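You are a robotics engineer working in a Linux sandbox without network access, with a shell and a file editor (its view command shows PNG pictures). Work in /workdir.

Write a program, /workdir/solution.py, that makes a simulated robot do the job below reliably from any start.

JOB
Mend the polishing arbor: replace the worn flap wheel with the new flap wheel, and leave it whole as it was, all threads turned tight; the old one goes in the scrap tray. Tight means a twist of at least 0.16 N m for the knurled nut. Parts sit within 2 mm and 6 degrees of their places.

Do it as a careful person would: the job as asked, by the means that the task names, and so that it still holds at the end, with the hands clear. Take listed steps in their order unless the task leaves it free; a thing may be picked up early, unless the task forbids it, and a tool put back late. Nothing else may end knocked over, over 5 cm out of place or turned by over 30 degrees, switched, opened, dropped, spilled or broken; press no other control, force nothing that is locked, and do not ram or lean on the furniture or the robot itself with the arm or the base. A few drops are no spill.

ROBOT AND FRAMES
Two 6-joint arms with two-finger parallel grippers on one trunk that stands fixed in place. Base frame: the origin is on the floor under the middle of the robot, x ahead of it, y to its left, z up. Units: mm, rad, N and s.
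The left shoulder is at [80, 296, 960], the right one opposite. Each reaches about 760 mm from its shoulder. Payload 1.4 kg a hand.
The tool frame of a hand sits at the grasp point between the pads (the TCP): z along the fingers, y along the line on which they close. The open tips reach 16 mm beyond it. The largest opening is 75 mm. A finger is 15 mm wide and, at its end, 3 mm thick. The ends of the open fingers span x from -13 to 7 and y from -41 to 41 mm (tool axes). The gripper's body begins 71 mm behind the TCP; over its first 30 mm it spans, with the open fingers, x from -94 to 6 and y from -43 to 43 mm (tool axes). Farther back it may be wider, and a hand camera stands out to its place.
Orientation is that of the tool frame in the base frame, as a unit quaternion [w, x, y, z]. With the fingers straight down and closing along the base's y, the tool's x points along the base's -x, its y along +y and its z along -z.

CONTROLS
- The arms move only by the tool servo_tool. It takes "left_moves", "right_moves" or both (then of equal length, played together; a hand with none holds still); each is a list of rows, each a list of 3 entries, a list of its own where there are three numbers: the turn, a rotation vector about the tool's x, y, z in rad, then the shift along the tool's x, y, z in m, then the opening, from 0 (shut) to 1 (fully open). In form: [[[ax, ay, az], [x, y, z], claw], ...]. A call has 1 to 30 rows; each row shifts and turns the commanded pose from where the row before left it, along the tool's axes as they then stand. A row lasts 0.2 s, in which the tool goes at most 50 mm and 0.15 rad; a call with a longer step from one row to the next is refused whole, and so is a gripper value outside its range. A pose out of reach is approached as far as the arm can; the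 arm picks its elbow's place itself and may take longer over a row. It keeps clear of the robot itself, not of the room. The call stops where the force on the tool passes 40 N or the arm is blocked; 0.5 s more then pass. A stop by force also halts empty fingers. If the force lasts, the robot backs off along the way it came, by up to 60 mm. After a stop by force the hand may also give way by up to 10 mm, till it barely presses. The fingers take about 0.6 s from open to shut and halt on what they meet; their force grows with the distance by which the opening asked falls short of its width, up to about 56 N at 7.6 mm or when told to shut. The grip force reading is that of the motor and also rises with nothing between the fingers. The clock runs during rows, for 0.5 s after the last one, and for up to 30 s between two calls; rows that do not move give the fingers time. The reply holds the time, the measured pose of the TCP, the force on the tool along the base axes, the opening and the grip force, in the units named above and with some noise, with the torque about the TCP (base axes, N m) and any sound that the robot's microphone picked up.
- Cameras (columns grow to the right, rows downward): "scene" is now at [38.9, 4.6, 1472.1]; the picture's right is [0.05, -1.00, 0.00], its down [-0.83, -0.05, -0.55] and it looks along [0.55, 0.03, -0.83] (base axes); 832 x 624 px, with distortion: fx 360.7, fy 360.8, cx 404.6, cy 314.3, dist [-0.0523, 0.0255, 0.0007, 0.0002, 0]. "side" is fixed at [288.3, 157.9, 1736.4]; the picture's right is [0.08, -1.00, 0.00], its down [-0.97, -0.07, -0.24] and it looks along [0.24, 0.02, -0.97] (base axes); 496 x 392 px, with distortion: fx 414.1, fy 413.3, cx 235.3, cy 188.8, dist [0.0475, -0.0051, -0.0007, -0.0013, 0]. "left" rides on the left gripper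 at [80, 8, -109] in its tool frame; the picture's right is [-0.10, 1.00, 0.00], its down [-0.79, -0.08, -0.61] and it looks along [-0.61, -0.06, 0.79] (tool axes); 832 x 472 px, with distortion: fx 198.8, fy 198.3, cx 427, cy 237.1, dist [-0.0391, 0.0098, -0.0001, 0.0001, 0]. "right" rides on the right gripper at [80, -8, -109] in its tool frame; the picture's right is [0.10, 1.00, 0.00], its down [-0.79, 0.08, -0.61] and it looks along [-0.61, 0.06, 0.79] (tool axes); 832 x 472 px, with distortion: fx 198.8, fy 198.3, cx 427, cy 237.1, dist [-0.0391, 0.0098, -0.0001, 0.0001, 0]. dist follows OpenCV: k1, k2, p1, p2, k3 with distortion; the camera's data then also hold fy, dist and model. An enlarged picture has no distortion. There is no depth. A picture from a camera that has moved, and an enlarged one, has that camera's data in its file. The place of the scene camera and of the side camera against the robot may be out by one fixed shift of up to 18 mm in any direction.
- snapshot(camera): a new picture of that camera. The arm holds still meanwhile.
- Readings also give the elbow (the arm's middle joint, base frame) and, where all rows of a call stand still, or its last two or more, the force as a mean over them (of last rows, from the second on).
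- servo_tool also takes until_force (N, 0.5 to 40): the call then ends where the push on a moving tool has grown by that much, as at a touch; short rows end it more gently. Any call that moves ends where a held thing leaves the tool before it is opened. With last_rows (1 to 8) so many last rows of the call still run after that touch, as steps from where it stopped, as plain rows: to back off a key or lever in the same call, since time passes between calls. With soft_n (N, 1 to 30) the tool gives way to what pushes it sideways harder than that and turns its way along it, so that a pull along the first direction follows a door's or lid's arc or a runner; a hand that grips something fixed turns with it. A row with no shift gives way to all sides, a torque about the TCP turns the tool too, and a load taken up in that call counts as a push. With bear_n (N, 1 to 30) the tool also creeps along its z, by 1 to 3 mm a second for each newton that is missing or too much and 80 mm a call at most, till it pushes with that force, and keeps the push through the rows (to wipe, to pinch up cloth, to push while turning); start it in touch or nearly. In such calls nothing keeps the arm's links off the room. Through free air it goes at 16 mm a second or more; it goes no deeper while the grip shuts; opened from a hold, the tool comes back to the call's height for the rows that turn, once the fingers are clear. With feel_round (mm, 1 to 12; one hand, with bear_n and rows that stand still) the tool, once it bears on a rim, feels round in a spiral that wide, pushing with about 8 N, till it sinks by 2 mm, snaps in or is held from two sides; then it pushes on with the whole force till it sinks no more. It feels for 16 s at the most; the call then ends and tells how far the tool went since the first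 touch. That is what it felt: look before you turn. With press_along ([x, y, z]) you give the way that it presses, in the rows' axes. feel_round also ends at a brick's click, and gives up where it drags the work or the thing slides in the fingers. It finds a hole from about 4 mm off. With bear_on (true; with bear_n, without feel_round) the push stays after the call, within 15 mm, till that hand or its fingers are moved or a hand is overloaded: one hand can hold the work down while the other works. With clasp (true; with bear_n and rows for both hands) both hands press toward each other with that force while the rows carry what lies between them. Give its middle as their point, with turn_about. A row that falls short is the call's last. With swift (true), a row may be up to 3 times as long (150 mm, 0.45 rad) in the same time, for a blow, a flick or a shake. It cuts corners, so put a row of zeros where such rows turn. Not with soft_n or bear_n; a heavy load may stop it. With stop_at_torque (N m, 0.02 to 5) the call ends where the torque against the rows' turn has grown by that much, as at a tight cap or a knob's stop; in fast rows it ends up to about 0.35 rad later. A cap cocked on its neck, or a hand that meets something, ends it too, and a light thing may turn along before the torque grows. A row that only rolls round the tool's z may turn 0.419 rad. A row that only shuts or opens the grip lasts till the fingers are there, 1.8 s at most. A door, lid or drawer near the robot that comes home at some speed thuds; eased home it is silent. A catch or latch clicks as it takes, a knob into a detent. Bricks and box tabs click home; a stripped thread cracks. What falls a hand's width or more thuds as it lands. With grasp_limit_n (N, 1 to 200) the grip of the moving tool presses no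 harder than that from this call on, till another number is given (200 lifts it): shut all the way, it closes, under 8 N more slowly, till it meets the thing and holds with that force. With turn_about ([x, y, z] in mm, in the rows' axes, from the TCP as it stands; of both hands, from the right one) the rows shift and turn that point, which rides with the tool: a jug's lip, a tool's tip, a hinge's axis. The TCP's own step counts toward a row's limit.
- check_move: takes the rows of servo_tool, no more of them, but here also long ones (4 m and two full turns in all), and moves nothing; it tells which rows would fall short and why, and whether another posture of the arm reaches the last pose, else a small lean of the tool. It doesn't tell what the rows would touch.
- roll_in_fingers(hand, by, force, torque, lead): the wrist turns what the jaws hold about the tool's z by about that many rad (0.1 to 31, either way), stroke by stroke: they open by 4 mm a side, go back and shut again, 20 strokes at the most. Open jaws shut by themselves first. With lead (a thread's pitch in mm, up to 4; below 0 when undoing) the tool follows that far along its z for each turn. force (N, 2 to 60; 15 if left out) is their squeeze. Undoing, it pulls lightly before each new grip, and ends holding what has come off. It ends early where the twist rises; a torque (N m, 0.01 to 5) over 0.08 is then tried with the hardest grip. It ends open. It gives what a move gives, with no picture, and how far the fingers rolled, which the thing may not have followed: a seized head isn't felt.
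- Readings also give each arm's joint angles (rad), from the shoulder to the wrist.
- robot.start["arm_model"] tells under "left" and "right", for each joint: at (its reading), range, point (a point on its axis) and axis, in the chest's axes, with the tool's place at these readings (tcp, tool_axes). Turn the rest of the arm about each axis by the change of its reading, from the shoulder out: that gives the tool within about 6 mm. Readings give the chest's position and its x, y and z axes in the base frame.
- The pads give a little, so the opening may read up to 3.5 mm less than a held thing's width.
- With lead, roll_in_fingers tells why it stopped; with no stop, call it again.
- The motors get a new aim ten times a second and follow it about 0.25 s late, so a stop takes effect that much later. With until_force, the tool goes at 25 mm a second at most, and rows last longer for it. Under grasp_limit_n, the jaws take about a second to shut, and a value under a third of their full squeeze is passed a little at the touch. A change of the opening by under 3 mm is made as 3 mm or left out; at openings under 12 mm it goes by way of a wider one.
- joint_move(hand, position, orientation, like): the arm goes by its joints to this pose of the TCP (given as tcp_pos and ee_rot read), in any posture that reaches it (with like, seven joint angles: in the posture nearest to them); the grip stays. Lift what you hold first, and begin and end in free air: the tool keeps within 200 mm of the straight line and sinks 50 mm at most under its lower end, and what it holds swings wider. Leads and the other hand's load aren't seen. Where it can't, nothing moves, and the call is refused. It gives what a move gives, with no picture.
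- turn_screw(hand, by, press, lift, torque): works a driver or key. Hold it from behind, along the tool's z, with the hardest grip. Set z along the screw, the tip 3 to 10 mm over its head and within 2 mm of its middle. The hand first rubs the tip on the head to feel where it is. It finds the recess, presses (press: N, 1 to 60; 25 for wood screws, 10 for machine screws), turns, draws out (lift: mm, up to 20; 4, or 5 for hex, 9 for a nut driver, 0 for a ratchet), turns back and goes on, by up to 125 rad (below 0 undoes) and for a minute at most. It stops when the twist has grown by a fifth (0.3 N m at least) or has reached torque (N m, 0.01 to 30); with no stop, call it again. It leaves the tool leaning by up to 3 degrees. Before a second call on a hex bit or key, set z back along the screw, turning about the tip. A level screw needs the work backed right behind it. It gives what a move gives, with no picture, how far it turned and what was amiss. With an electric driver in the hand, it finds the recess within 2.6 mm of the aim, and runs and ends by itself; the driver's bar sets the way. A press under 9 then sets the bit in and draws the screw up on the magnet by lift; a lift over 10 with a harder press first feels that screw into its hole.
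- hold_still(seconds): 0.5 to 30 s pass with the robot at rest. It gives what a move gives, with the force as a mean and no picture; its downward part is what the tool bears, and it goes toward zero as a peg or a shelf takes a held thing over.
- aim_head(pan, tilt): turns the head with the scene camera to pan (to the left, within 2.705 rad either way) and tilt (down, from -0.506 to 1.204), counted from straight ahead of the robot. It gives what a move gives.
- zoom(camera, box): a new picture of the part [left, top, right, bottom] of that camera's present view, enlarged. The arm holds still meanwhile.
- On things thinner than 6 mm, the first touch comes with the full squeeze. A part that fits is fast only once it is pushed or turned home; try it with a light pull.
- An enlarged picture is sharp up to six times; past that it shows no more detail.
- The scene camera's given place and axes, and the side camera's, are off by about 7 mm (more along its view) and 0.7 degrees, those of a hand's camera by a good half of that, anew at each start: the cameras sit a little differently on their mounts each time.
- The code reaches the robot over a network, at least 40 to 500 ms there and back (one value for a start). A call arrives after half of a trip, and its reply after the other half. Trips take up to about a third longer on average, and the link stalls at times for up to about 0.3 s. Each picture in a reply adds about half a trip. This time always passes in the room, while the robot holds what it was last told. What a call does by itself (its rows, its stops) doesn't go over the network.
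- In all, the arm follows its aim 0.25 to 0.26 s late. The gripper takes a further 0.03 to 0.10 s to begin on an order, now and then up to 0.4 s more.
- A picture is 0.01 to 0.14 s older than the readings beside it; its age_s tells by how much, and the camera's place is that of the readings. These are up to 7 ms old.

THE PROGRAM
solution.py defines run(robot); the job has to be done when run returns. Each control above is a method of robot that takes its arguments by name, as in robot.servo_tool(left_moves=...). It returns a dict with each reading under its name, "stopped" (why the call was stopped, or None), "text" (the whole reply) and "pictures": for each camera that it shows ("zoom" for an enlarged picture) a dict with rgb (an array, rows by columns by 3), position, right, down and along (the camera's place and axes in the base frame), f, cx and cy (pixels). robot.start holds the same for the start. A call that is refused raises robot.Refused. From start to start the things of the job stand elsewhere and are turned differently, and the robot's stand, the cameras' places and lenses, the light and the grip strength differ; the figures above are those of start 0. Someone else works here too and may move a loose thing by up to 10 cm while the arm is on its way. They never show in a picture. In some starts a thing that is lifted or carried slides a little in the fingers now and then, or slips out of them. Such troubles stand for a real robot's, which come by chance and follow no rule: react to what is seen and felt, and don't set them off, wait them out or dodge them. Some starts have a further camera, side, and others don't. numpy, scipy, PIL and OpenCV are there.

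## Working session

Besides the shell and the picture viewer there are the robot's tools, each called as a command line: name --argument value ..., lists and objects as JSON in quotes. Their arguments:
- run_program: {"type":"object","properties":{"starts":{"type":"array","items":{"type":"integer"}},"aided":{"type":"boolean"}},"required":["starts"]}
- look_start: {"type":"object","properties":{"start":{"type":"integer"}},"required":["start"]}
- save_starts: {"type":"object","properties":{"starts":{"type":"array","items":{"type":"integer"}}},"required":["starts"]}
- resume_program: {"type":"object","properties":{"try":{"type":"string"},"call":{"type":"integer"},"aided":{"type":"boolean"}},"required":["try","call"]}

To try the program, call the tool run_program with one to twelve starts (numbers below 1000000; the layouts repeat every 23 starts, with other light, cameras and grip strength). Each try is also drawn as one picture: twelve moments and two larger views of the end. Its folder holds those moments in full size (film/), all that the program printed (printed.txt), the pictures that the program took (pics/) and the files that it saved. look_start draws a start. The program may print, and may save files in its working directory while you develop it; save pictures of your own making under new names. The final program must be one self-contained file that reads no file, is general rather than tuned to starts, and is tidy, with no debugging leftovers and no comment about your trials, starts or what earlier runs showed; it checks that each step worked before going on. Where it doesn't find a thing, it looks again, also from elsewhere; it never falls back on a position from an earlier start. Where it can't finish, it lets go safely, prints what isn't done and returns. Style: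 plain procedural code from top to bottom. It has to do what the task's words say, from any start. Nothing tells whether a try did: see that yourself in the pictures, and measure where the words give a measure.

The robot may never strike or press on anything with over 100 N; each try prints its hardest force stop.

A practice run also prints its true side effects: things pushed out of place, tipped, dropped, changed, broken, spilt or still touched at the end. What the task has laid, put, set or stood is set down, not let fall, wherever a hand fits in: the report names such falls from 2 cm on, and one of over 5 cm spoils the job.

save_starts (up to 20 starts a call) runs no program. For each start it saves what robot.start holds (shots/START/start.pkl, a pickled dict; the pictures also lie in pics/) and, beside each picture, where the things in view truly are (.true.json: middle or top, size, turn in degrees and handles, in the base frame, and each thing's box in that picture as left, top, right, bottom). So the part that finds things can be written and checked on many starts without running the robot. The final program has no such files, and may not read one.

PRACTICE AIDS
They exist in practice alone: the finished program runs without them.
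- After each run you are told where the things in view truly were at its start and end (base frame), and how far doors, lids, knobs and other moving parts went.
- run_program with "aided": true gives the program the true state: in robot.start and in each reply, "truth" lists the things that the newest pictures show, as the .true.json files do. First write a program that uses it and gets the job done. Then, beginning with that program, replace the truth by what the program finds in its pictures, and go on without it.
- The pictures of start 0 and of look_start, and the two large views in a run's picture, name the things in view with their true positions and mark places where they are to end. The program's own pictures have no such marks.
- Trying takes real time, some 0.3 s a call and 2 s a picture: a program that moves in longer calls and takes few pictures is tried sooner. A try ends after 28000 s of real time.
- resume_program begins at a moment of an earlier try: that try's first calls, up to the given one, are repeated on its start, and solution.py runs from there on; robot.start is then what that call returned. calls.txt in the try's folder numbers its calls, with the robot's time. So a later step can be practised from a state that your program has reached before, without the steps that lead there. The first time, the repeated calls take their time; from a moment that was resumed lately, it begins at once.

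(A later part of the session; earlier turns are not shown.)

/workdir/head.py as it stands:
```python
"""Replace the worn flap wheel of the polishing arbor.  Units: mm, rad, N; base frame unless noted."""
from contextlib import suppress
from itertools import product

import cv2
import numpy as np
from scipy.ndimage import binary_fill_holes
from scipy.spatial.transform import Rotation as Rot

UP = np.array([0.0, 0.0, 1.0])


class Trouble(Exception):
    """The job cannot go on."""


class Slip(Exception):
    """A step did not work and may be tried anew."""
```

```bash
cd /workdir && ls && wc -l head.py vis.py models.py arm.py eyes.py scene.py dev.py job.py
```

```text
__pycache__
arm.py
arm_old.py
bak22
build.sh
dbg.py
depth.py
dev.py
down.pkl
downs.py
ed.py
exp.py
exp2.py
exp3.py
exp4.py
exp5.py
exp6.py
exp7.py
exp8.py
exp9.py
eyes.py
head.py
job.py
job_019.py
job_old.py
kin.py
lay.py
lg.sh
lib0.py
log.txt
mkdown.py
models.py
mont.py
o1.txt
o2.txt
off.py
pics
resid.py
rs.sh
runs
scene.py
sh.sh
shots
slides.py
solution.py
start0
summ.py
t1.py
t10.py
t11.py
t12.py
t13.py
t14.py
t15.py
t16.py
t17.py
t18.py
t19.py
t2.py
t20.py
t21.py
t22.py
t23.py
t24.py
t25.py
t26.py
t3.py
t4.py
t5.py
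t6.py
t7.py
t8.py
t9.py
v
vf.py
vis.py
   20 head.py
  194 vis.py
   39 models.py
  206 arm.py
   69 eyes.py
  175 scene.py
   26 dev.py
  776 job.py
 1505 total
```

```bash
cd /workdir && cat head.py vis.py models.py
```

```text
"""Replace the worn flap wheel of the polishing arbor.  Units: mm, rad, N; base frame unless noted."""
from contextlib import suppress
from itertools import product

import cv2
import numpy as np
from scipy.ndimage import binary_fill_holes
from scipy.spatial.transform import Rotation as Rot

UP = np.array([0.0, 0.0, 1.0])


class Trouble(Exception):
    """The job cannot go on."""


class Slip(Exception):
    """A step did not work and may be tried anew."""


# ---------------------------------------------------------------- outlines in pictures

# Weights on the logarithms of red, green and blue; each is higher inside an outline than outside.
PAINTS = {'dark': (-.33, -.34, -.33), 'light': (.2, .8, 0), 'green': (-1, 1, 0), 'warm': (.7, 0, -.7),
          'any': (0, 0, 0)}


def unit(v):
    return v / np.linalg.norm(v, axis=-1, keepdims=True)


def turn(vector):
    return Rot.from_rotvec(vector).as_matrix()


def project(view, points):
    d = (points - view['at']) @ view['axes'].T
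    return view['centre'] + view['f'] * d[..., :2] / np.maximum(d[..., 2:], 1.0)


def ray(view, pixels):
    d = (np.asarray(pixels, float) - view['centre']) / view['f']
    return np.concatenate([d, np.ones_like(d[..., :1])], -1) @ view['axes']


def make_view(picture):
    rgb = cv2.GaussianBlur(picture['rgb'].astype(np.float32), (0, 0), 0.8)
    return {'at': np.array(picture['position'], float), 'f': float(picture['f']), 'rgb': rgb,
            'axes': Rot.from_matrix([picture['right'], picture['down'], picture['along']]).as_matrix(),
            'centre': np.array([picture['cx'], picture['cy']], float)}


def hidden(points, eye, solids):
    """Which points lie behind one of the solids, each (foot, axis, radius, height)."""
    out = np.zeros(len(points), bool)
    for foot, axis, radius, height in solids:
        a, d = points - foot, eye - points
        az, dz = a @ axis, d @ axis
        dz = np.where(abs(dz) < 1e-6, 1e-6, dz)
        a, d = a - az[:, None] * axis, d - dz[:, None] * axis
        ends = np.sort([(0.1 - az) / dz, (height - 0.1 - az) / dz], axis=0)
        lo, hi = np.maximum(ends[0], 0), np.minimum(ends[1], 1)
        t = np.clip(-(a * d).sum(1) / ((d * d).sum(1) + 1e-9), lo, np.maximum(lo, hi))
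        out |= (hi > lo) & (np.linalg.norm(a + t[:, None] * d, axis=1) < radius - 0.3)
    return out


def solids_of(model, foot, axis):
    return [(foot + lo[1] * axis, axis, min(lo[0], hi[0]), hi[1] - lo[1])
            for profile, _ in model['hulls'] for lo, hi in zip(profile, profile[1:])]


def outline(model, foot, axis, view, others=()):
    """Visible points of a round model, each with a point along the outline and one outside of it."""
    height = (view['at'] - foot) @ axis
    near = view['at'] - foot - height * axis
    away = np.linalg.norm(near)
    near = near / away
    lines = [((r, z, 0), (r, z, np.pi), paint) for r, z, paint in model['rings']]
    for profile, paint in model['hulls']:
        angle = 0.0 if height > profile[0][1] else np.pi
        for (r0, z0), (r1, z1) in zip(profile, profile[1:]):
            graze = np.arccos(np.clip((r0 + (r1 - r0) / (z1 - z0) * (height - z0)) / away, -1, 1))
            lines.append(((r0, z0, angle), (r0, z0, graze), paint))
            if 0 < graze < np.pi:
                lines.append(((r0, z0, graze), (r1, z1, graze), paint))
            angle = graze
        lines.append(((*profile[-1], angle), (*profile[-1], np.pi * (height > profile[-1][1])), paint))
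    rows, paints, names = [], [], []
    for first, last, paint in lines:
        span = np.subtract(last, first)
        count = int(np.hypot(span[1], first[0] * span[2]) / min(1.5, first[0] / 6))
        if paint is None or not count:
            continue
        r, z, angle = (first + np.outer((np.arange(count) + 0.5) / count, span)).T
        for side in (np.cross(axis, near), np.cross(near, axis)):
            out = np.outer(np.cos(angle), near) + np.outer(np.sin(angle), side)
            point = foot + r[:, None] * out + np.outer(z, axis)
            along = unit(span[0] * out + span[1] * axis + span[2] * np.cross(axis, out))
            rows.append(np.stack([point, point + 0.1 * along, point + 0.1 * out], 1))
            paints += [PAINTS[paint]] * count
            names += ['%g,%g%s' % (first[0], first[1], '|' if span[1] else '')] * count
    rows, paints, names = np.concatenate(rows), np.array(paints, np.float32), np.array(names)
    seen = ~hidden(rows[:, 0], view['at'], solids_of(model, foot, axis) + list(others))
    return rows[seen], paints[seen], names[seen]


def normals_of(view, rows):
    pixels = project(view, rows)
    along = unit(pixels[:, 1] - pixels[:, 0])
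    normal = along[:, ::-1] * [1, -1]
    return pixels[:, 0], normal * np.where((normal * (pixels[:, 2] - pixels[:, 0])).sum(1) < 0, -1, 1)[:, None]


def edge_profiles(view, pixels, normal, paints, reach):
    """Strength, 0 to 1, of the expected edge at each whole pixel within reach along each normal."""
    steps = np.arange(-reach - 4, reach + 5)
    values = 0
    for slide in (-1.5, 0, 1.5):
        at = (pixels + slide * normal[:, ::-1] * [1, -1])[:, None] + steps[:, None] * normal[:, None]
        at = at.astype(np.float32)
        values = values + cv2.remap(view['rgb'], at[..., 0], at[..., 1], cv2.INTER_LINEAR,
                                    borderMode=cv2.BORDER_REPLICATE) / 3
    level = cv2.blur(values, (9, 1), borderType=cv2.BORDER_REPLICATE) + 8
    fall = (values[:, :-2] - values[:, 2:]) / level[:, 1:-1]
    drop = np.where(paints.any(1)[:, None], (fall * paints[:, None]).sum(2), abs(fall).mean(2))
    drop = np.maximum(drop, 0)
    return (drop / (drop + 0.12))[:, 3:-3]


def usable(view, pixels):
    height, width = view['rgb'].shape[:2]
    ok = (pixels > 3).all(1) & (pixels < [width - 4, height - 4]).all(1)
    if 'covered' in view:
        at = np.clip(pixels, 0, [width - 1, height - 1]).astype(int)
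        ok &= view['covered'][at[:, 1], at[:, 0]] == 0
    return ok


def pixel_shifts(view, points, normal):
    """Pixels along each normal for a millimetre of each point along x, y and z."""
    base = project(view, points)
    return np.stack([((project(view, points + e) - base) * normal).sum(1) * 10 for e in np.eye(3) * 0.1], 1)


def best_shift(view, rows, paints, across, deep):
    """The shift, up to so many mm across and along the line of sight, that lays the outline on edges."""
    middle = rows[:, 0].mean(0)
    sight = middle - view['at']
    scale = view['f'] / (sight @ view['axes'][2])
    reach = int(across * scale * 1.42) + 3
    shrink = max(1.0, reach / 20)
    grid = np.arange(-across * scale, across * scale + 0.1, shrink * 1.2)
    grid = np.stack(np.meshgrid(grid, grid), -1).reshape(-1, 2)
    best = (-1.0, np.zeros(3))
    for depth in np.linspace(-deep, deep, 2 * int(deep / np.linalg.norm(sight) / 0.025) + 3):
        shift = depth * unit(sight)
        pixels, normal = normals_of(view, rows + shift)
        ok = usable(view, pixels)
        if ok.sum() < 10:
            continue
        profiles = edge_profiles(view, pixels[ok], normal[ok], paints[ok], reach)
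        profiles = cv2.dilate(profiles, np.ones((1, 2 * int(shrink / 2) + 1), np.uint8))
        scores = profiles[np.arange(ok.sum()), np.rint(grid @ normal[ok].T).astype(int) + reach].mean(1)
        if scores.max() > best[0]:
            move = grid[scores.argmax()] * ((sight + shift) @ view['axes'][2]) / view['f']
            best = (scores.max(), shift + move @ view['axes'][:2])
    return best[1]


def edge_offsets(view, rows, paints, width):
    """Offset and strength of the likeliest edge near each outline point."""
    pixels, normal = normals_of(view, rows)
    reach = int(2.5 * width) + 2
    profiles = edge_profiles(view, pixels, normal, paints, reach)
    steps = np.arange(1 - reach, reach)
    left, mid, right = profiles[:, :-2], profiles[:, 1:-1], profiles[:, 2:]
    peaks = np.where((mid >= left) & (mid > right), mid, 0)
    pick = np.arange(len(rows)), (peaks * np.exp(-0.5 * (steps / width) ** 2)).argmax(1)
    fine = 0.5 * (right[pick] - left[pick]) / np.maximum(2 * mid[pick] - left[pick] - right[pick], 1e-6)
    ok = usable(view, pixels)
    return steps[pick[1]] + np.clip(fine, -0.5, 0.5), peaks[pick] * ok, normal, ok


def fit(view, shape, foot, axis, across=6.0, deep=6.0, lean=0.0):
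    """Lay shape(foot, axis) on the picture's edges; lean is how far, in rad, its axis may be off.

    Returns the foot, the axis and the share of the outline that lies on an edge."""
    foot, axis = np.array(foot, float), unit(np.array(axis, float))
    rows, paints = shape(foot, axis)[:2]
    if len(rows) < 10:
        return foot, axis, 0.0
    if across:
        foot = foot + best_shift(view, rows, paints, across, deep)
    guess, start = axis, foot
    for width in (6, 5, 4, 3, 2.5, 2, 1.5, 1.5, 1.5):
        rows, paints = shape(foot, axis)[:2]
        if len(rows) < 10:
            return foot, axis, 0.0
        offset, strength, normal, ok = edge_offsets(view, rows, paints, width)
        middle = rows[:, 0].mean(0)
        shifts = pixel_shifts(view, rows[:, 0], normal)
        design = np.hstack([shifts, np.cross(rows[:, 0] - middle, shifts)])
        prior = np.r_[np.full(3, 1 / max(deep, 1.0) ** 2), np.full(3, 1 / max(lean, 1e-5) ** 2)] * 4
        pull = np.r_[start - foot, np.cross(axis, guess)]
        step = np.zeros(6)
        for _ in range(4):
            weight = strength ** 2 / (1 + ((offset - design @ step) / (0.5 * width)) ** 2)
            step = np.linalg.solve(design.T * weight @ design + np.diag(prior),
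                                   design.T @ (weight * offset) + prior * pull)
        foot = middle + step[:3] + turn(step[3:]) @ (foot - middle)
        axis = turn(step[3:]) @ axis
    hits = (abs(offset - design @ step) < 1.3) & (strength > 0.25)
    return foot, axis, hits.sum() / max(ok.sum(), 0.4 * len(ok), 10)
# ---------------------------------------------------------------- the things

def disc(radius, height, bevel, z=0):
    return [(radius - bevel, z), (radius, z + bevel), (radius, z + height - bevel), (radius - bevel, z + height)]


# A thing is its profiles (radius, height), the rings on its top and its marks.  A mark is a radius, a height
# and the tone there against the table's: brightness, red over green, yellow over blue, as logarithms.
TABLE, SHAFT, THREAD = 740.0, 127.0, 9.0
TIGHT = 0.25        # N m beyond the wrist's friction
TRAY, RED = np.array([75.0, 65.0, 35.0]), (-.8, .82, .42)
BODY = {'hulls': [(disc(36, 11.2, 1), 'dark'), ([(15, 12), (15, 45)], None), (disc(20, 6.8, 0.5, 45.2), 'any'),
                  ([(5, 52), (5, SHAFT - 1), (4, SHAFT)], 'any')], 'rings': [(19.6, 52, 'any')],
        'marks': [(46, 0, (0, 0, 0)), (29, 12, (-.7, -.04, -.16)), (14, 52, (-.2, -.05, -.17))]}
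PARTS = {
    'nut': {'hulls': [(disc(15, 16.2, 1), 'warm')], 'rings': [(6.2, 16.2, 'any')],
            'marks': [(10.5, 16, (-.3, .18, .9)), (15, 8, (-.8, .2, .8))],
            'width': 30, 'height': 16, 'seat': 113, 'tips': 3.5, 'crisp': 0.75},
    'flange': {'hulls': [(disc(20, 11, 0.6), 'any')], 'rings': [(6.2, 11, 'any')],
               'marks': [(10, 11, (-.2, -.05, -.17)), (16, 11, (-.2, -.05, -.17))],
               'width': 40, 'height': 11, 'seat': 102, 'tips': 1.5, 'crisp': 0.72},
    'fleece wheel': {'hulls': [(disc(27.7, 20.4, 1.6), 'green')], 'rings': [(6.2, 20.4, 'dark')],
                     'marks': [(12, 20, (-.6, -.67, -.05)), (23, 20, (-.6, -.67, -.05)), (27.7, 10, (-1.2, -.67, 0))],
                     'width': 56, 'height': 20, 'seat': 82, 'tips': 4, 'crisp': 0.72},
    'worn wheel': {'hulls': [([(27.2, 0), (27.2, 30)], 'dark')], 'rings': [(17.4, 30, 'any')],
                   'marks': [(11.5, 30, (-.55, .05, .13)), (22.5, 30, (-.55, 0, -.05)), (27.2, 15, (-1.2, 0, 0))],
                   'width': 56, 'height': 30, 'seat': 52, 'tips': 7, 'crisp': 0.52},
    'new wheel': {'hulls': [([(27.7, 0.9), (27.7, 29.1)], 'dark')], 'rings': [(17.5, 29.5, 'light'), (5.1, 29.3, 'dark')],
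                  'marks': [(11.5, 30, (-.25, .27, 1.05)), (23, 30, (-.75, .6, .53)), (27.7, 15, (-1.5, .65, .6))],
                  'width': 56, 'height': 30, 'seat': 52, 'tips': 7, 'crisp': 0.6}}


def arbor_model(names):
    """The arbor with these parts on it."""
    parts = [(BODY, 0)] + [(PARTS[name], PARTS[name]['seat'] + S['rise'] * (name == 'nut')) for name in names]
    model = {key: [(r, z + lift, look) for part, lift in parts for r, z, look in part[key]] for key in ('rings', 'marks')}
    model['hulls'] = [([(r, z + lift) for r, z in profile], paint)
                      for part, lift in parts for profile, paint in part['hulls']]
    return model
```

```bash
cd /workdir && cat arm.py eyes.py scene.py dev.py
```

```text
# ---------------------------------------------------------------- arms

JOINTS = [0, 1, 3, 4, 5, 6]
PLAY = np.array([4.5, 14, 12, 8, 5, 5]) * 1e-3      # how far friction lets each joint trail its aim
STIFFNESS = np.array([80, 80, 80, 10, 10, 10.0])  # N m / rad
S = {}                                            # the robot, its hands and what is known of the things


def new_hand(name):
    start = S['robot'].start
    model, picture = start['arm_model'][name], start['pictures'][name]
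    chest = np.array(start['chest position'], float)
    hand = {'name': name, 'claw': 1.0, 'skew': np.eye(3), 'shift': np.zeros(3), 'sag': np.zeros(3),
            'held': None, 'resting': False, 'known': False,
            'zero': np.array(model['at'])[JOINTS], 'range': np.array(model['range'])[JOINTS],
            'points': np.array(model['point'])[JOINTS] + chest, 'axes': unit(np.array(model['axis'])[JOINTS]),
            'tcp0': np.array(model['tcp']) + chest,
            'tool0': Rot.from_matrix(np.transpose(model['tool_axes'])).as_matrix()}
    take_readings(hand, start)
    view = make_view(picture)
    hand['aim'], hand['whole'] = hand['read'], view
    hand['lens'] = hand['read'][1].T @ (view['at'] - hand['read'][0]), view['axes'] @ hand['read'][1]
    return hand


def take_readings(hand, reply):
    name = hand['name']
    w, x, y, z = reply[name + '_ee_rot']
    hand['read'] = np.array(reply[name + '_tcp_pos'], float), Rot.from_quat([x, y, z, w]).as_matrix()
    hand['q'] = np.array(reply[name + '_joint angles'], float)[JOINTS]
    hand['width'] = reply[name + '_width']
    hand['moment'] = np.array(reply[name + '_moment'], float)
    hand['force'] = np.array(reply[name + '_ft_force'], float)


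def pose_of(hand):
    """Where the hand is: its reading, less the skew that its camera has shown."""
    return hand['read'][0], hand['skew'] @ hand['read'][1]


def angle_between(a, b):
    return Rot.from_matrix(b @ a.T).as_rotvec()


def leaning(yaw, tilt):
    """Tool axes with the jaws level and the fingers leaning out by tilt toward the heading yaw."""
    return turn([0, 0, yaw]) @ turn([0, -tilt, 0]) @ np.diag([-1.0, 1.0, -1.0])


def heading(hand, point):
    return np.arctan2(point[1] - hand['points'][0][1], point[0] - hand['points'][0][0])


def forward(hand, q):
    """Tool position, tool axes and Jacobian at these joint angles."""
    steps = Rot.from_rotvec(hand['axes'] * (q - hand['zero'])[:, None]).as_matrix()
    rot, shift, axes, points = np.eye(3), np.zeros(3), [], []
    for step, axis, point in zip(steps, hand['axes'], hand['points']):
        axes.append(rot @ axis)
        points.append(rot @ point + shift)
        shift = shift + rot @ (point - step @ point)
        rot = rot @ step
    tcp = rot @ hand['tcp0'] + shift
    return tcp, rot @ hand['tool0'], np.vstack([np.cross(axes, tcp - points).T, np.transpose(axes)])


def inverse(hand, pose, q=None):
    """Joint angles for a pose as it would read, or None where the arm does not get there."""
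    q = (hand['q'] if q is None else q).copy()
    for _ in range(30):
        tcp, rot, jacobian = forward(hand, q)
        error = np.r_[pose[0] - tcp, angle_between(rot, pose[1]) * 200]
        if np.linalg.norm(error) < 0.02:
            return q
        jacobian[3:] *= 200
        step = np.linalg.solve(jacobian.T @ jacobian + 9 * np.eye(6), jacobian.T @ error)
        q += step * min(1, 0.4 / abs(step).max())
    return None


def in_reach(hand, pose, bend=0.85):
    """Whether the pose leaves each joint some room and the elbow some bend."""
    q = inverse(hand, (pose[0], hand['skew'].T @ pose[1]), hand['zero'])
    return q is not None and q[2] > bend and bool(
        (q > hand['range'][:, 0] + 0.1).all() and (q < hand['range'][:, 1] - 0.1).all())


def between(start, end, step=45.0, swing=0.14):
    """Poses along the straight way from one pose to another."""
    rotation = angle_between(start[1], end[1])
    count = int(max(1, np.ceil(np.linalg.norm(end[0] - start[0]) / step), np.ceil(np.linalg.norm(rotation) / swing)))
    return [(start[0] + (end[0] - start[0]) * k / count, turn(rotation * k / count) @ start[1])
            for k in range(1, count + 1)]


def play(hand, aims):
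    """Send aims, each a pose as it would read, or a number for the opening."""
    rows, hand['resting'] = [], False
    for aim in aims:
        if np.isscalar(aim):
            hand['claw'] = float(aim)
            rows.append([[0, 0, 0], [0, 0, 0], hand['claw']])
            continue
        for position, rot in between(hand['aim'], aim, 49, 0.149):
            before, facing = hand['aim']
            rows.append([Rot.from_matrix(facing.T @ rot).as_rotvec().tolist(),
                         (facing.T @ (position - before) / 1000).tolist(), hand['claw']])
            hand['aim'] = position, rot
    for first in range(0, len(rows), 30):
        reply = S['robot'].servo_tool(**{hand['name'] + '_moves': rows[first:first + 30]})
        take_readings(hand, reply)
        trace(hand, reply)
        if reply['stopped']:
            hand['aim'], hand['sag'] = hand['read'], np.zeros(3)
            raise Slip(reply['stopped'])
        if hand['held'] and not grips(hand, hand['held'][0]):
            raise Slip('the %s has left the fingers' % hand['held'][0])


def grips(hand, name):
    return abs(hand['width'] + 1.3 - PARTS[name]['width']) < 4


def rebase(hand):
    """Make the commanded pose that which the hand reads."""
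    position, rot = hand['read']
    x, y, z, w = Rot.from_matrix(rot).as_quat()
    reply = S['robot'].joint_move(hand=hand['name'], position=position.tolist(), orientation=[w, x, y, z],
                                  like=np.insert(hand['q'], 2, 0).tolist())
    hand['aim'], hand['sag'] = (position, rot), np.zeros(3)
    take_readings(hand, reply)
    trace(hand, reply)


def joints_at(hand, pose, q=None):
    q = inverse(hand, pose, q)
    if q is None:
        raise Slip('a pose is out of reach')
    return q


def aim_for(hand, q):
    position, rot = forward(hand, q)[:2]
    return position - hand['sag'], rot


def leading(hand, poses, force=0.0):
    """Aims that take the hand through poses against the joints' friction while it presses down with a force."""
    q, lead, aims = joints_at(hand, hand['read']), np.zeros(6), []
    for pose in poses:
        before, q = q, joints_at(hand, pose, q)
        lead = np.clip(lead + 3 * (q - before), -PLAY, PLAY)
        load = forward(hand, q)[2].T @ [0, 0, -force / 1000, 0, 0, 0]
        aims.append(aim_for(hand, q + lead + load / STIFFNESS))
    return aims


def as_read(hand, pose):
    return pose[0], hand['skew'].T @ pose[1]


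def raised(pose, height):
    return pose[0] + height * UP, pose[1]


def glide(hand, *poses, step=12.0):
    """Go straight from pose to pose."""
    way = [hand['read']]
    for pose in poses:
        way += between(way[-1], as_read(hand, pose), step, 0.12)
    play(hand, leading(hand, way[1:]))


def ease(hand, pose, step=3.0):
    """Go a short way with a dying shiver in the joints, which frees them of their friction."""
    way = between(hand['read'], as_read(hand, pose), step)
    shiver = np.r_[np.full(len(way) - 1, 1.5), np.linspace(1.9, 0.7, 10), 0]
    way += way[-1:] * 10
    play(hand, [aim_for(hand, joints_at(hand, there) + (-1) ** k * shiver[k] * PLAY * [1, 1, -1, 1, 1, 1])
                for k, there in enumerate(way)])


def settle(hand, pose, across=1.2, high=1.5):
    """Bring the hand to a pose in free air by its readings."""
    if np.linalg.norm(pose[0] - hand['read'][0]) > 12:
        glide(hand, pose)
    for _ in range(4):
        left = pose[0] - hand['read'][0]
        note('    left', left, np.degrees(angle_between(pose_of(hand)[1], pose[1])), 'sag', hand['sag'])
        if (np.hypot(*left[:2]) < across and abs(left[2]) < high
                and np.linalg.norm(angle_between(pose_of(hand)[1], pose[1])) < 0.03):
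            return
        ease(hand, pose, 6.0)
        hand['sag'] = hand['sag'] + 0.7 * np.clip(hand['read'][0] - pose[0], -4, 4)
    if np.linalg.norm(pose[0] - hand['read'][0]) > 7:
        raise Slip('the hand does not get to its place')


def let_go(hand, claw):
    """Take the load off the joints and open."""
    slack = aim_for(hand, joints_at(hand, hand['read']))
    play(hand, [slack, slack])
    hand['held'] = None
    play(hand, [claw])


# ---------------------------------------------------------------- looking

# The outline of an open finger near its tip, as the hand's camera sees it (tool frame).
FINGER = np.array([[-14.5, 37.5, 2], [-3.9, 37.5, 14], [6.6, 37.5, 13.9], [6.9, 40.3, 13.4], [6.9, 44.9, -12.9]])


def enlarge(camera, view, points, pad=8, most=6.0):
    """An enlarged picture of these points, given a view of the whole camera."""
    height, width = view['rgb'].shape[:2]
    pixels = project(view, np.array(points, float))
    lo, hi = pixels.min(0) - pad, pixels.max(0) + pad
    half = np.array([width, height]) / 2 * np.clip(max((hi - lo) / [width, height]), 1 / most, 1.0)
    middle = np.clip((lo + hi) / 2, half, [width, height] - half)
    box = np.rint(np.r_[middle - half, middle + half]).astype(int).tolist()
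    return make_view(S['robot'].zoom(camera=camera, box=box)['pictures']['zoom'])


def mounted(hand, view):
    """A view of the hand's camera, put where that camera is."""
    here, facing = pose_of(hand)
    return dict(view, at=here + facing @ (hand['lens'][0] - hand['shift']), axes=hand['lens'][1] @ facing.T)


def hand_view(hand, points, pad=12, most=6.0):
    view = mounted(hand, enlarge(hand['name'], mounted(hand, hand['whole']), points, pad, most))
    here, facing = pose_of(hand)
    view['covered'] = np.zeros(view['rgb'].shape[:2], np.uint8)
    for side in (1, -1):
        corners = np.vstack([FINGER, [[-45, 37.5, -20], [-70, 37.5, -60], [6, 60, -60], [6, 37.5, -60]]])
        corners = (corners - [0, 37.5 - hand['width'] / 2, 0]) * [1, side, 1]
        pixels = np.rint(project(view, here + corners @ facing.T)).astype(np.int32)
        cv2.fillConvexPoly(view['covered'], cv2.convexHull(pixels), 1)
    view['covered'] = cv2.dilate(view['covered'], np.ones((int(view['f'] / 50),) * 2, np.uint8))
    return view


def find_fingers(hand):
    """Learn how the hand's camera sits from where it shows the open fingertips."""
    if hand['known']:
        return
    here, facing = pose_of(hand)
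    rows = []
    for a, b, count, out in zip(FINGER, FINGER[1:], (8, 8, 4, 16), ([0, -1, 0], [0, -1, 0], [0, 0, 1], [0, 1, 0])):
        points = a + np.outer((np.arange(count) + 0.5) / count, b - a)
        rows.append(np.stack([points, points + 0.1 * unit(b - a), points + 0.1 * np.array(out)], 1))
    rows = np.concatenate(rows) - [0, 37.5 - hand['width'] / 2, 0]
    rows = here + np.concatenate([rows, rows * [1, -1, 1]]) @ facing.T
    paints = np.tile(np.float32(PAINTS['dark']), (len(rows), 1))
    view = hand_view(hand, rows[:, 0], 25)
    del view['covered']
    shift, _, share = fit(view, lambda foot, axis: (rows + foot, paints), np.zeros(3), UP, 14, 18)
    note('fingers', hand['name'], facing.T @ shift, share)
    if share > 0.7:
        hand['shift'], hand['known'] = hand['shift'] + facing.T @ shift, True


def box_of(model, foot, axis):
    rim = [(r, z) for profile, _ in model['hulls'] for r, z in profile]
    return [foot + z * axis + r * np.array(d) for r, z in rim for d in ([1, 0, 0], [-1, 0, 0], [0, 1, 0], [0, -1, 0])]


def fit_model(view, model, foot, axis=UP, across=6.0, deep=6.0, lean=0.0, others=()):
    def shape(foot, axis):
        return outline(model, foot, axis, view, others)
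    found = fit(view, shape, foot, axis, across, deep, lean)
    keep(view, model, (foot, axis, across, deep, lean, others), found)
    return found


# ---------------------------------------------------------------- searching the table

TONES = np.array([[1 / 3, 1 / 3, 1 / 3], [1, -1, 0], [.5, .5, -1]], np.float32)
CELL = 4.0
GRID = np.stack(np.broadcast_arrays(*np.mgrid[200:790:CELL, -560:660:CELL], TABLE), -1)
AROUND = np.stack(np.broadcast_arrays(*np.mgrid[-48:49:3.0, -48:49:3.0], 0), -1)


def tones_at(view, points):
    """The tones at rows of points against the table's."""
    pixels = project(view, points).astype(np.float32)
    return np.log(cv2.remap(view['rgb'], pixels[..., 0], pixels[..., 1], cv2.INTER_LINEAR) + 6) @ TONES.T - view['table']


def toned(view, points=GRID[30:110, 70:250]):
    """The view with the table's tone in it, which is that of most of these points."""
    seen = usable(view, project(view, points.reshape(-1, 3)))
    if not seen.any():
        raise Slip('the table is not in view')
    return dict(view, table=np.median(tones_at(dict(view, table=0), points).reshape(-1, 3)[seen], 0))


def closer(whole, points, pad):
    return dict(enlarge(whole['camera'], whole, points, pad), at=whole['at'], axes=whole['axes'], table=whole['table'])


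def likeness(view, model, feet):
    """How much, 0 to 1, the picture looks like the model standing at each of rows of feet."""
    near = unit((view['at'] - feet) * [1, 1, 0])
    side = np.cross(UP, near)
    eye = np.array([np.hypot(*(view['at'] - feet.mean((0, 1)))[:2]), 0, view['at'][2] - TABLE])
    angles = np.arange(10) * np.pi / 5
    scores = []
    for r, z, tone in model['marks']:
        ring = np.c_[r * np.cos(angles), r * np.sin(angles), np.full(10, z)]
        ring = ring[~hidden(ring, eye, solids_of(model, np.zeros(3), UP))]
        spread = np.r_[0.35, [0.06 + 0.2 * np.hypot(*tone[1:])] * 2]
        misses = [(tones_at(view, feet + x * near + y * side + z * UP) - tone) / spread for x, y, z in ring]
        if len(misses) > 2:
            scores.append(np.exp(-0.5 * np.square(misses).sum(-1)).mean(0))
    return np.exp(np.log(np.add(scores, 0.05)).mean(0)) - 0.05


def candidates(whole, model, others, grid):
    """The few places of a grid at which a camera's whole picture looks most like a thing."""
    scores = likeness(whole, model, grid).ravel()
    feet = grid.reshape(-1, 3)
    scores[hidden(feet + 12 * UP, whole['at'], others)] = 0
    for _ in range(4):
        guess = feet[scores.argmax()]
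        if scores.max() < 0.15:
            return
        note('candidate', guess, scores.max())
        yield guess
        scores[np.linalg.norm(feet - guess, axis=1) < 30] = 0


def on_table(view, foot):
    return view['at'] + (foot - view['at']) * (view['at'][2] - TABLE) / (view['at'][2] - foot[2])


def spot_thing(whole, model, enough, others=(), grid=GRID):
    """The foot of a thing that stands on the table in a camera's whole picture, or None."""
    for guess in candidates(whole, model, others, grid):
        view = closer(whole, box_of(model, guess, UP), 10)
        foot, _, share = fit_model(view, model, guess, UP, 8, 20, 0, others)
        like = likeness(view, model, foot[None, None])[0, 0]
        note('spot', guess, '->', foot, share, like)
        if min(share, like) > enough and abs(foot[2] - TABLE) < 45:
            return on_table(view, foot)
    return None


def lying_model(name, ground=(0, 0, 0)):
    """A part with the tone of the ground around it."""
    part = PARTS[name]
    return dict(part, marks=part['marks'] + [(part['width'] / 2 + 10, 0, ground)])


def spot_part(whole, name, others):
    """The foot of a part that lies on the table or in the tray, or None."""
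    foot = spot_thing(whole, lying_model(name), 0.5, others)
    if foot is None and S['tray'] is not None:
        on_red = dict(lying_model(name, RED), hulls=[(PARTS[name]['hulls'][0][0], 'green')])
        foot = spot_thing(whole, on_red, 0.3, others, S['tray'][:3] + 1.5 * AROUND)
    return foot


def tipped_model(name, ground=(0, 0, 0)):
    """What is the same for a part on its side whichever way it points."""
    part = PARTS[name]
    radius, tone = part['width'] / 2, np.mean([mark[2] for mark in part['marks'][-2:]], 0)
    return dict(part, height=2 * radius, tips=radius - 10, hulls=[(disc(radius, 1.4 * radius, 1), None)],
                marks=[(5, 1.4 * radius, tone), (radius + 14, 0, ground)])


def fit_tipped(view, name, place, others=()):
    """Lay a part on its side on the picture's edges; gives its place, its axis toward the camera and the share."""
    part, near = PARTS[name], unit((view['at'] - place) * [1, 1, 0])
    up, half = part['width'] / 2 * UP, part['height'] / 2
    fits = []
    for angle in np.linspace(-1.4, 1.4, 9):
        axis = turn(angle * UP) @ near
        found = fit_model(view, part, place + up - half * axis, axis, 30, 26, 0.15, others)
        fits.append(fit_model(view, part, *found[:2], 0, 4, 0.08, others))
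    foot, axis, share = max(fits, key=lambda found: found[2] * (abs(found[1][2]) < 0.25))
    return foot + half * axis - up, unit(axis * [1, 1, 0]), share


def spot_tipped(whole, name, others):
    """The place and the axis of a part that lies on its side on the table or in the tray, or None."""
    for ground, grid in [((0, 0, 0), GRID), (RED, S['tray'][:3] + 1.5 * AROUND)]:
        model = tipped_model(name, ground)
        for guess in candidates(whole, model, others, grid):
            view = closer(whole, box_of(model, guess, UP), 10)
            place, axis, share = fit_tipped(view, name, guess, others)
            like = likeness(view, model, place[None, None])[0, 0]
            note('spot tipped', guess, '->', place, axis, share, like)
            if share > 0.45 and like > 0.3 and abs(place[2] - TABLE) < 45:
                return on_table(view, place), axis
    return None


def tray_corners(tray):
    """The corners of a tray given as x, y, z of its foot and its turn in hundredths of a rad."""
    corners = [TRAY * [x, y, z] for z in (0, 1) for x, y in ((1, 1), (1, -1), (-1, -1), (-1, 1))]
    return tray[:3] + corners @ turn([0, 0, tray[3] / 100]).T


def fit_tray(view, guess, free):
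    """Lay the tray's shape on what is red in a picture, varying the values listed in free; None if it is not there."""
    red = 2.0 * binary_fill_holes(np.log(view['rgb'][::2, ::2] + 6) @ TONES[1] > 0.45) - 1
    if 'covered' in view:
        red[view['covered'][::2, ::2] > 0] = 0

    def inside(tray):
        mask = np.zeros(red.shape, np.uint8)
        cv2.fillConvexPoly(mask, cv2.convexHull(np.int32(project(view, tray_corners(tray)) * 8)), 1, shift=4)
        return red[mask > 0]

    def score(tray):
        return inside(tray).sum()
    moves = np.eye(4)[free]
    if 2 in free:
        moves[2, :3] = unit(view['at'] - guess[:3])
    found = []
    for tray in guess + np.outer(np.arange(6) * 52, [0, 0, 0, 1]):
        for step in [32] * 4 + [16, 16, 8, 8, 4, 4, 2, 2]:
            for move in moves * step:
                tray = max([tray] + [t for t in (tray + move, tray - move) if abs(t[2] - guess[2]) < 25], key=score)
        found.append(tray)
    tray = max(found, key=score)
    seen = inside(tray)
    note('tray', guess, '->', tray, seen.sum() / max(abs(seen).sum(), 1), abs(seen).mean() if len(seen) else 0)
    return tray if seen.sum() > max(0.5 * abs(seen).sum(), 0.25 * len(seen)) else None


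def spot_tray(whole):
    red = cv2.blur(np.float32(tones_at(whole, GRID)[..., 1] > 0.45), (30, 30))
    guess = np.r_[GRID.reshape(-1, 3)[red.argmax()], 0]
    return fit_tray(closer(whole, tray_corners(guess), 30), guess, [0, 1, 3])


def bare_table(whole):
    """For each cell of the grid, how far around it the table is bare."""
    tones = tones_at(whole, GRID)
    rough = cv2.morphologyEx(np.float32(tones), cv2.MORPH_GRADIENT, np.ones((3, 3), np.uint8))
    plain = (rough < [0.07, 0.05, 0.05]).all(-1) & (abs(tones) < [0.4, 0.07, 0.08]).all(-1)
    plain = cv2.morphologyEx(np.uint8(plain), cv2.MORPH_OPEN, np.ones((5, 5), np.uint8))
    labels = cv2.connectedComponents(plain, connectivity=4)[1]
    beside = labels[(np.linalg.norm(GRID - S['arbor'], axis=-1) < 110) & (plain > 0)]
    table = labels == np.bincount(beside, minlength=2)[1:].argmax() + 1
    return cv2.distanceTransform(np.pad(np.uint8(table), 1), cv2.DIST_L2, 5)[1:-1, 1:-1] * CELL


import pickle
np.set_printoptions(precision=2,suppress=True,linewidth=200)
LOG=open('log.txt','w'); KEPT=[]; NOW=[0]; TRUTH={}
LONG={'nut':'knurled nut','arbor':'polishing arbor','flange':'arbor flange','worn wheel':'worn flap wheel','new wheel':'new flap wheel','tray':'scrap tray'}
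def note(*a): print(*[round(float(x),3) if isinstance(x,(float,np.floating)) else x for x in a],file=LOG,flush=True)
def trace(hand,reply):
    TRUTH.update({t['name']:t for t in reply.get('truth',[]) if 'centre' in t})
    NOW[0]=reply['t']
    extra={k:v for k,v in reply.items() if k not in S['robot'].start and 'joints allow' not in k and 'mean' not in k}
    note('   .',reply['t'],hand['name'][0],hand['read'][0],'lag',np.round(hand['read'][0]-hand['aim'][0],1),np.degrees(angle_between(hand['aim'][1],hand['read'][1])).round(1),'w',hand['width'],'F',hand['force'],'M',hand['moment'],reply['stopped'] or '',extra or '')
def keep(view,model,args,found):
    v=dict(view); v['rgb']=cv2.imencode('.jpg',view['rgb'].round().astype(np.uint8),[cv2.IMWRITE_JPEG_QUALITY,96,cv2.IMWRITE_JPEG_SAMPLING_FACTOR,cv2.IMWRITE_JPEG_SAMPLING_FACTOR_444])[1]
    if 'covered' in v: v['covered']=cv2.imencode('.png',v['covered'])[1]
    pickle.dump((v,model,args,found),open('fits.pkl','ab'))
    note('   fit#%d'%len(KEPT),np.array(args[0],float),'->',found[0],np.degrees(found[1][:2]),found[2]); KEPT.append(1)
def tr(*names):
    ts=[(n,TRUTH.get(LONG.get(n,n))) for n in names]
    if TRUTH: note('   truth',*['%s %s y%d t%d;'%(n,[int(v) for v in t['centre']],t['yaw'],t['tilt']) for n,t in ts if t])
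def checkpoint(tag):
    pickle.dump({k:v for k,v in S.items() if k!='robot'},open('state_%s.pkl'%tag,'wb')); note('CHECKPOINT',tag,'t',NOW[0])
RESUME=None
def resume():
    if not RESUME: return 0
    S.update(pickle.load(open('/workdir/runs/%s/state_%d.pkl'%RESUME,'rb'))); return RESUME[1]
```

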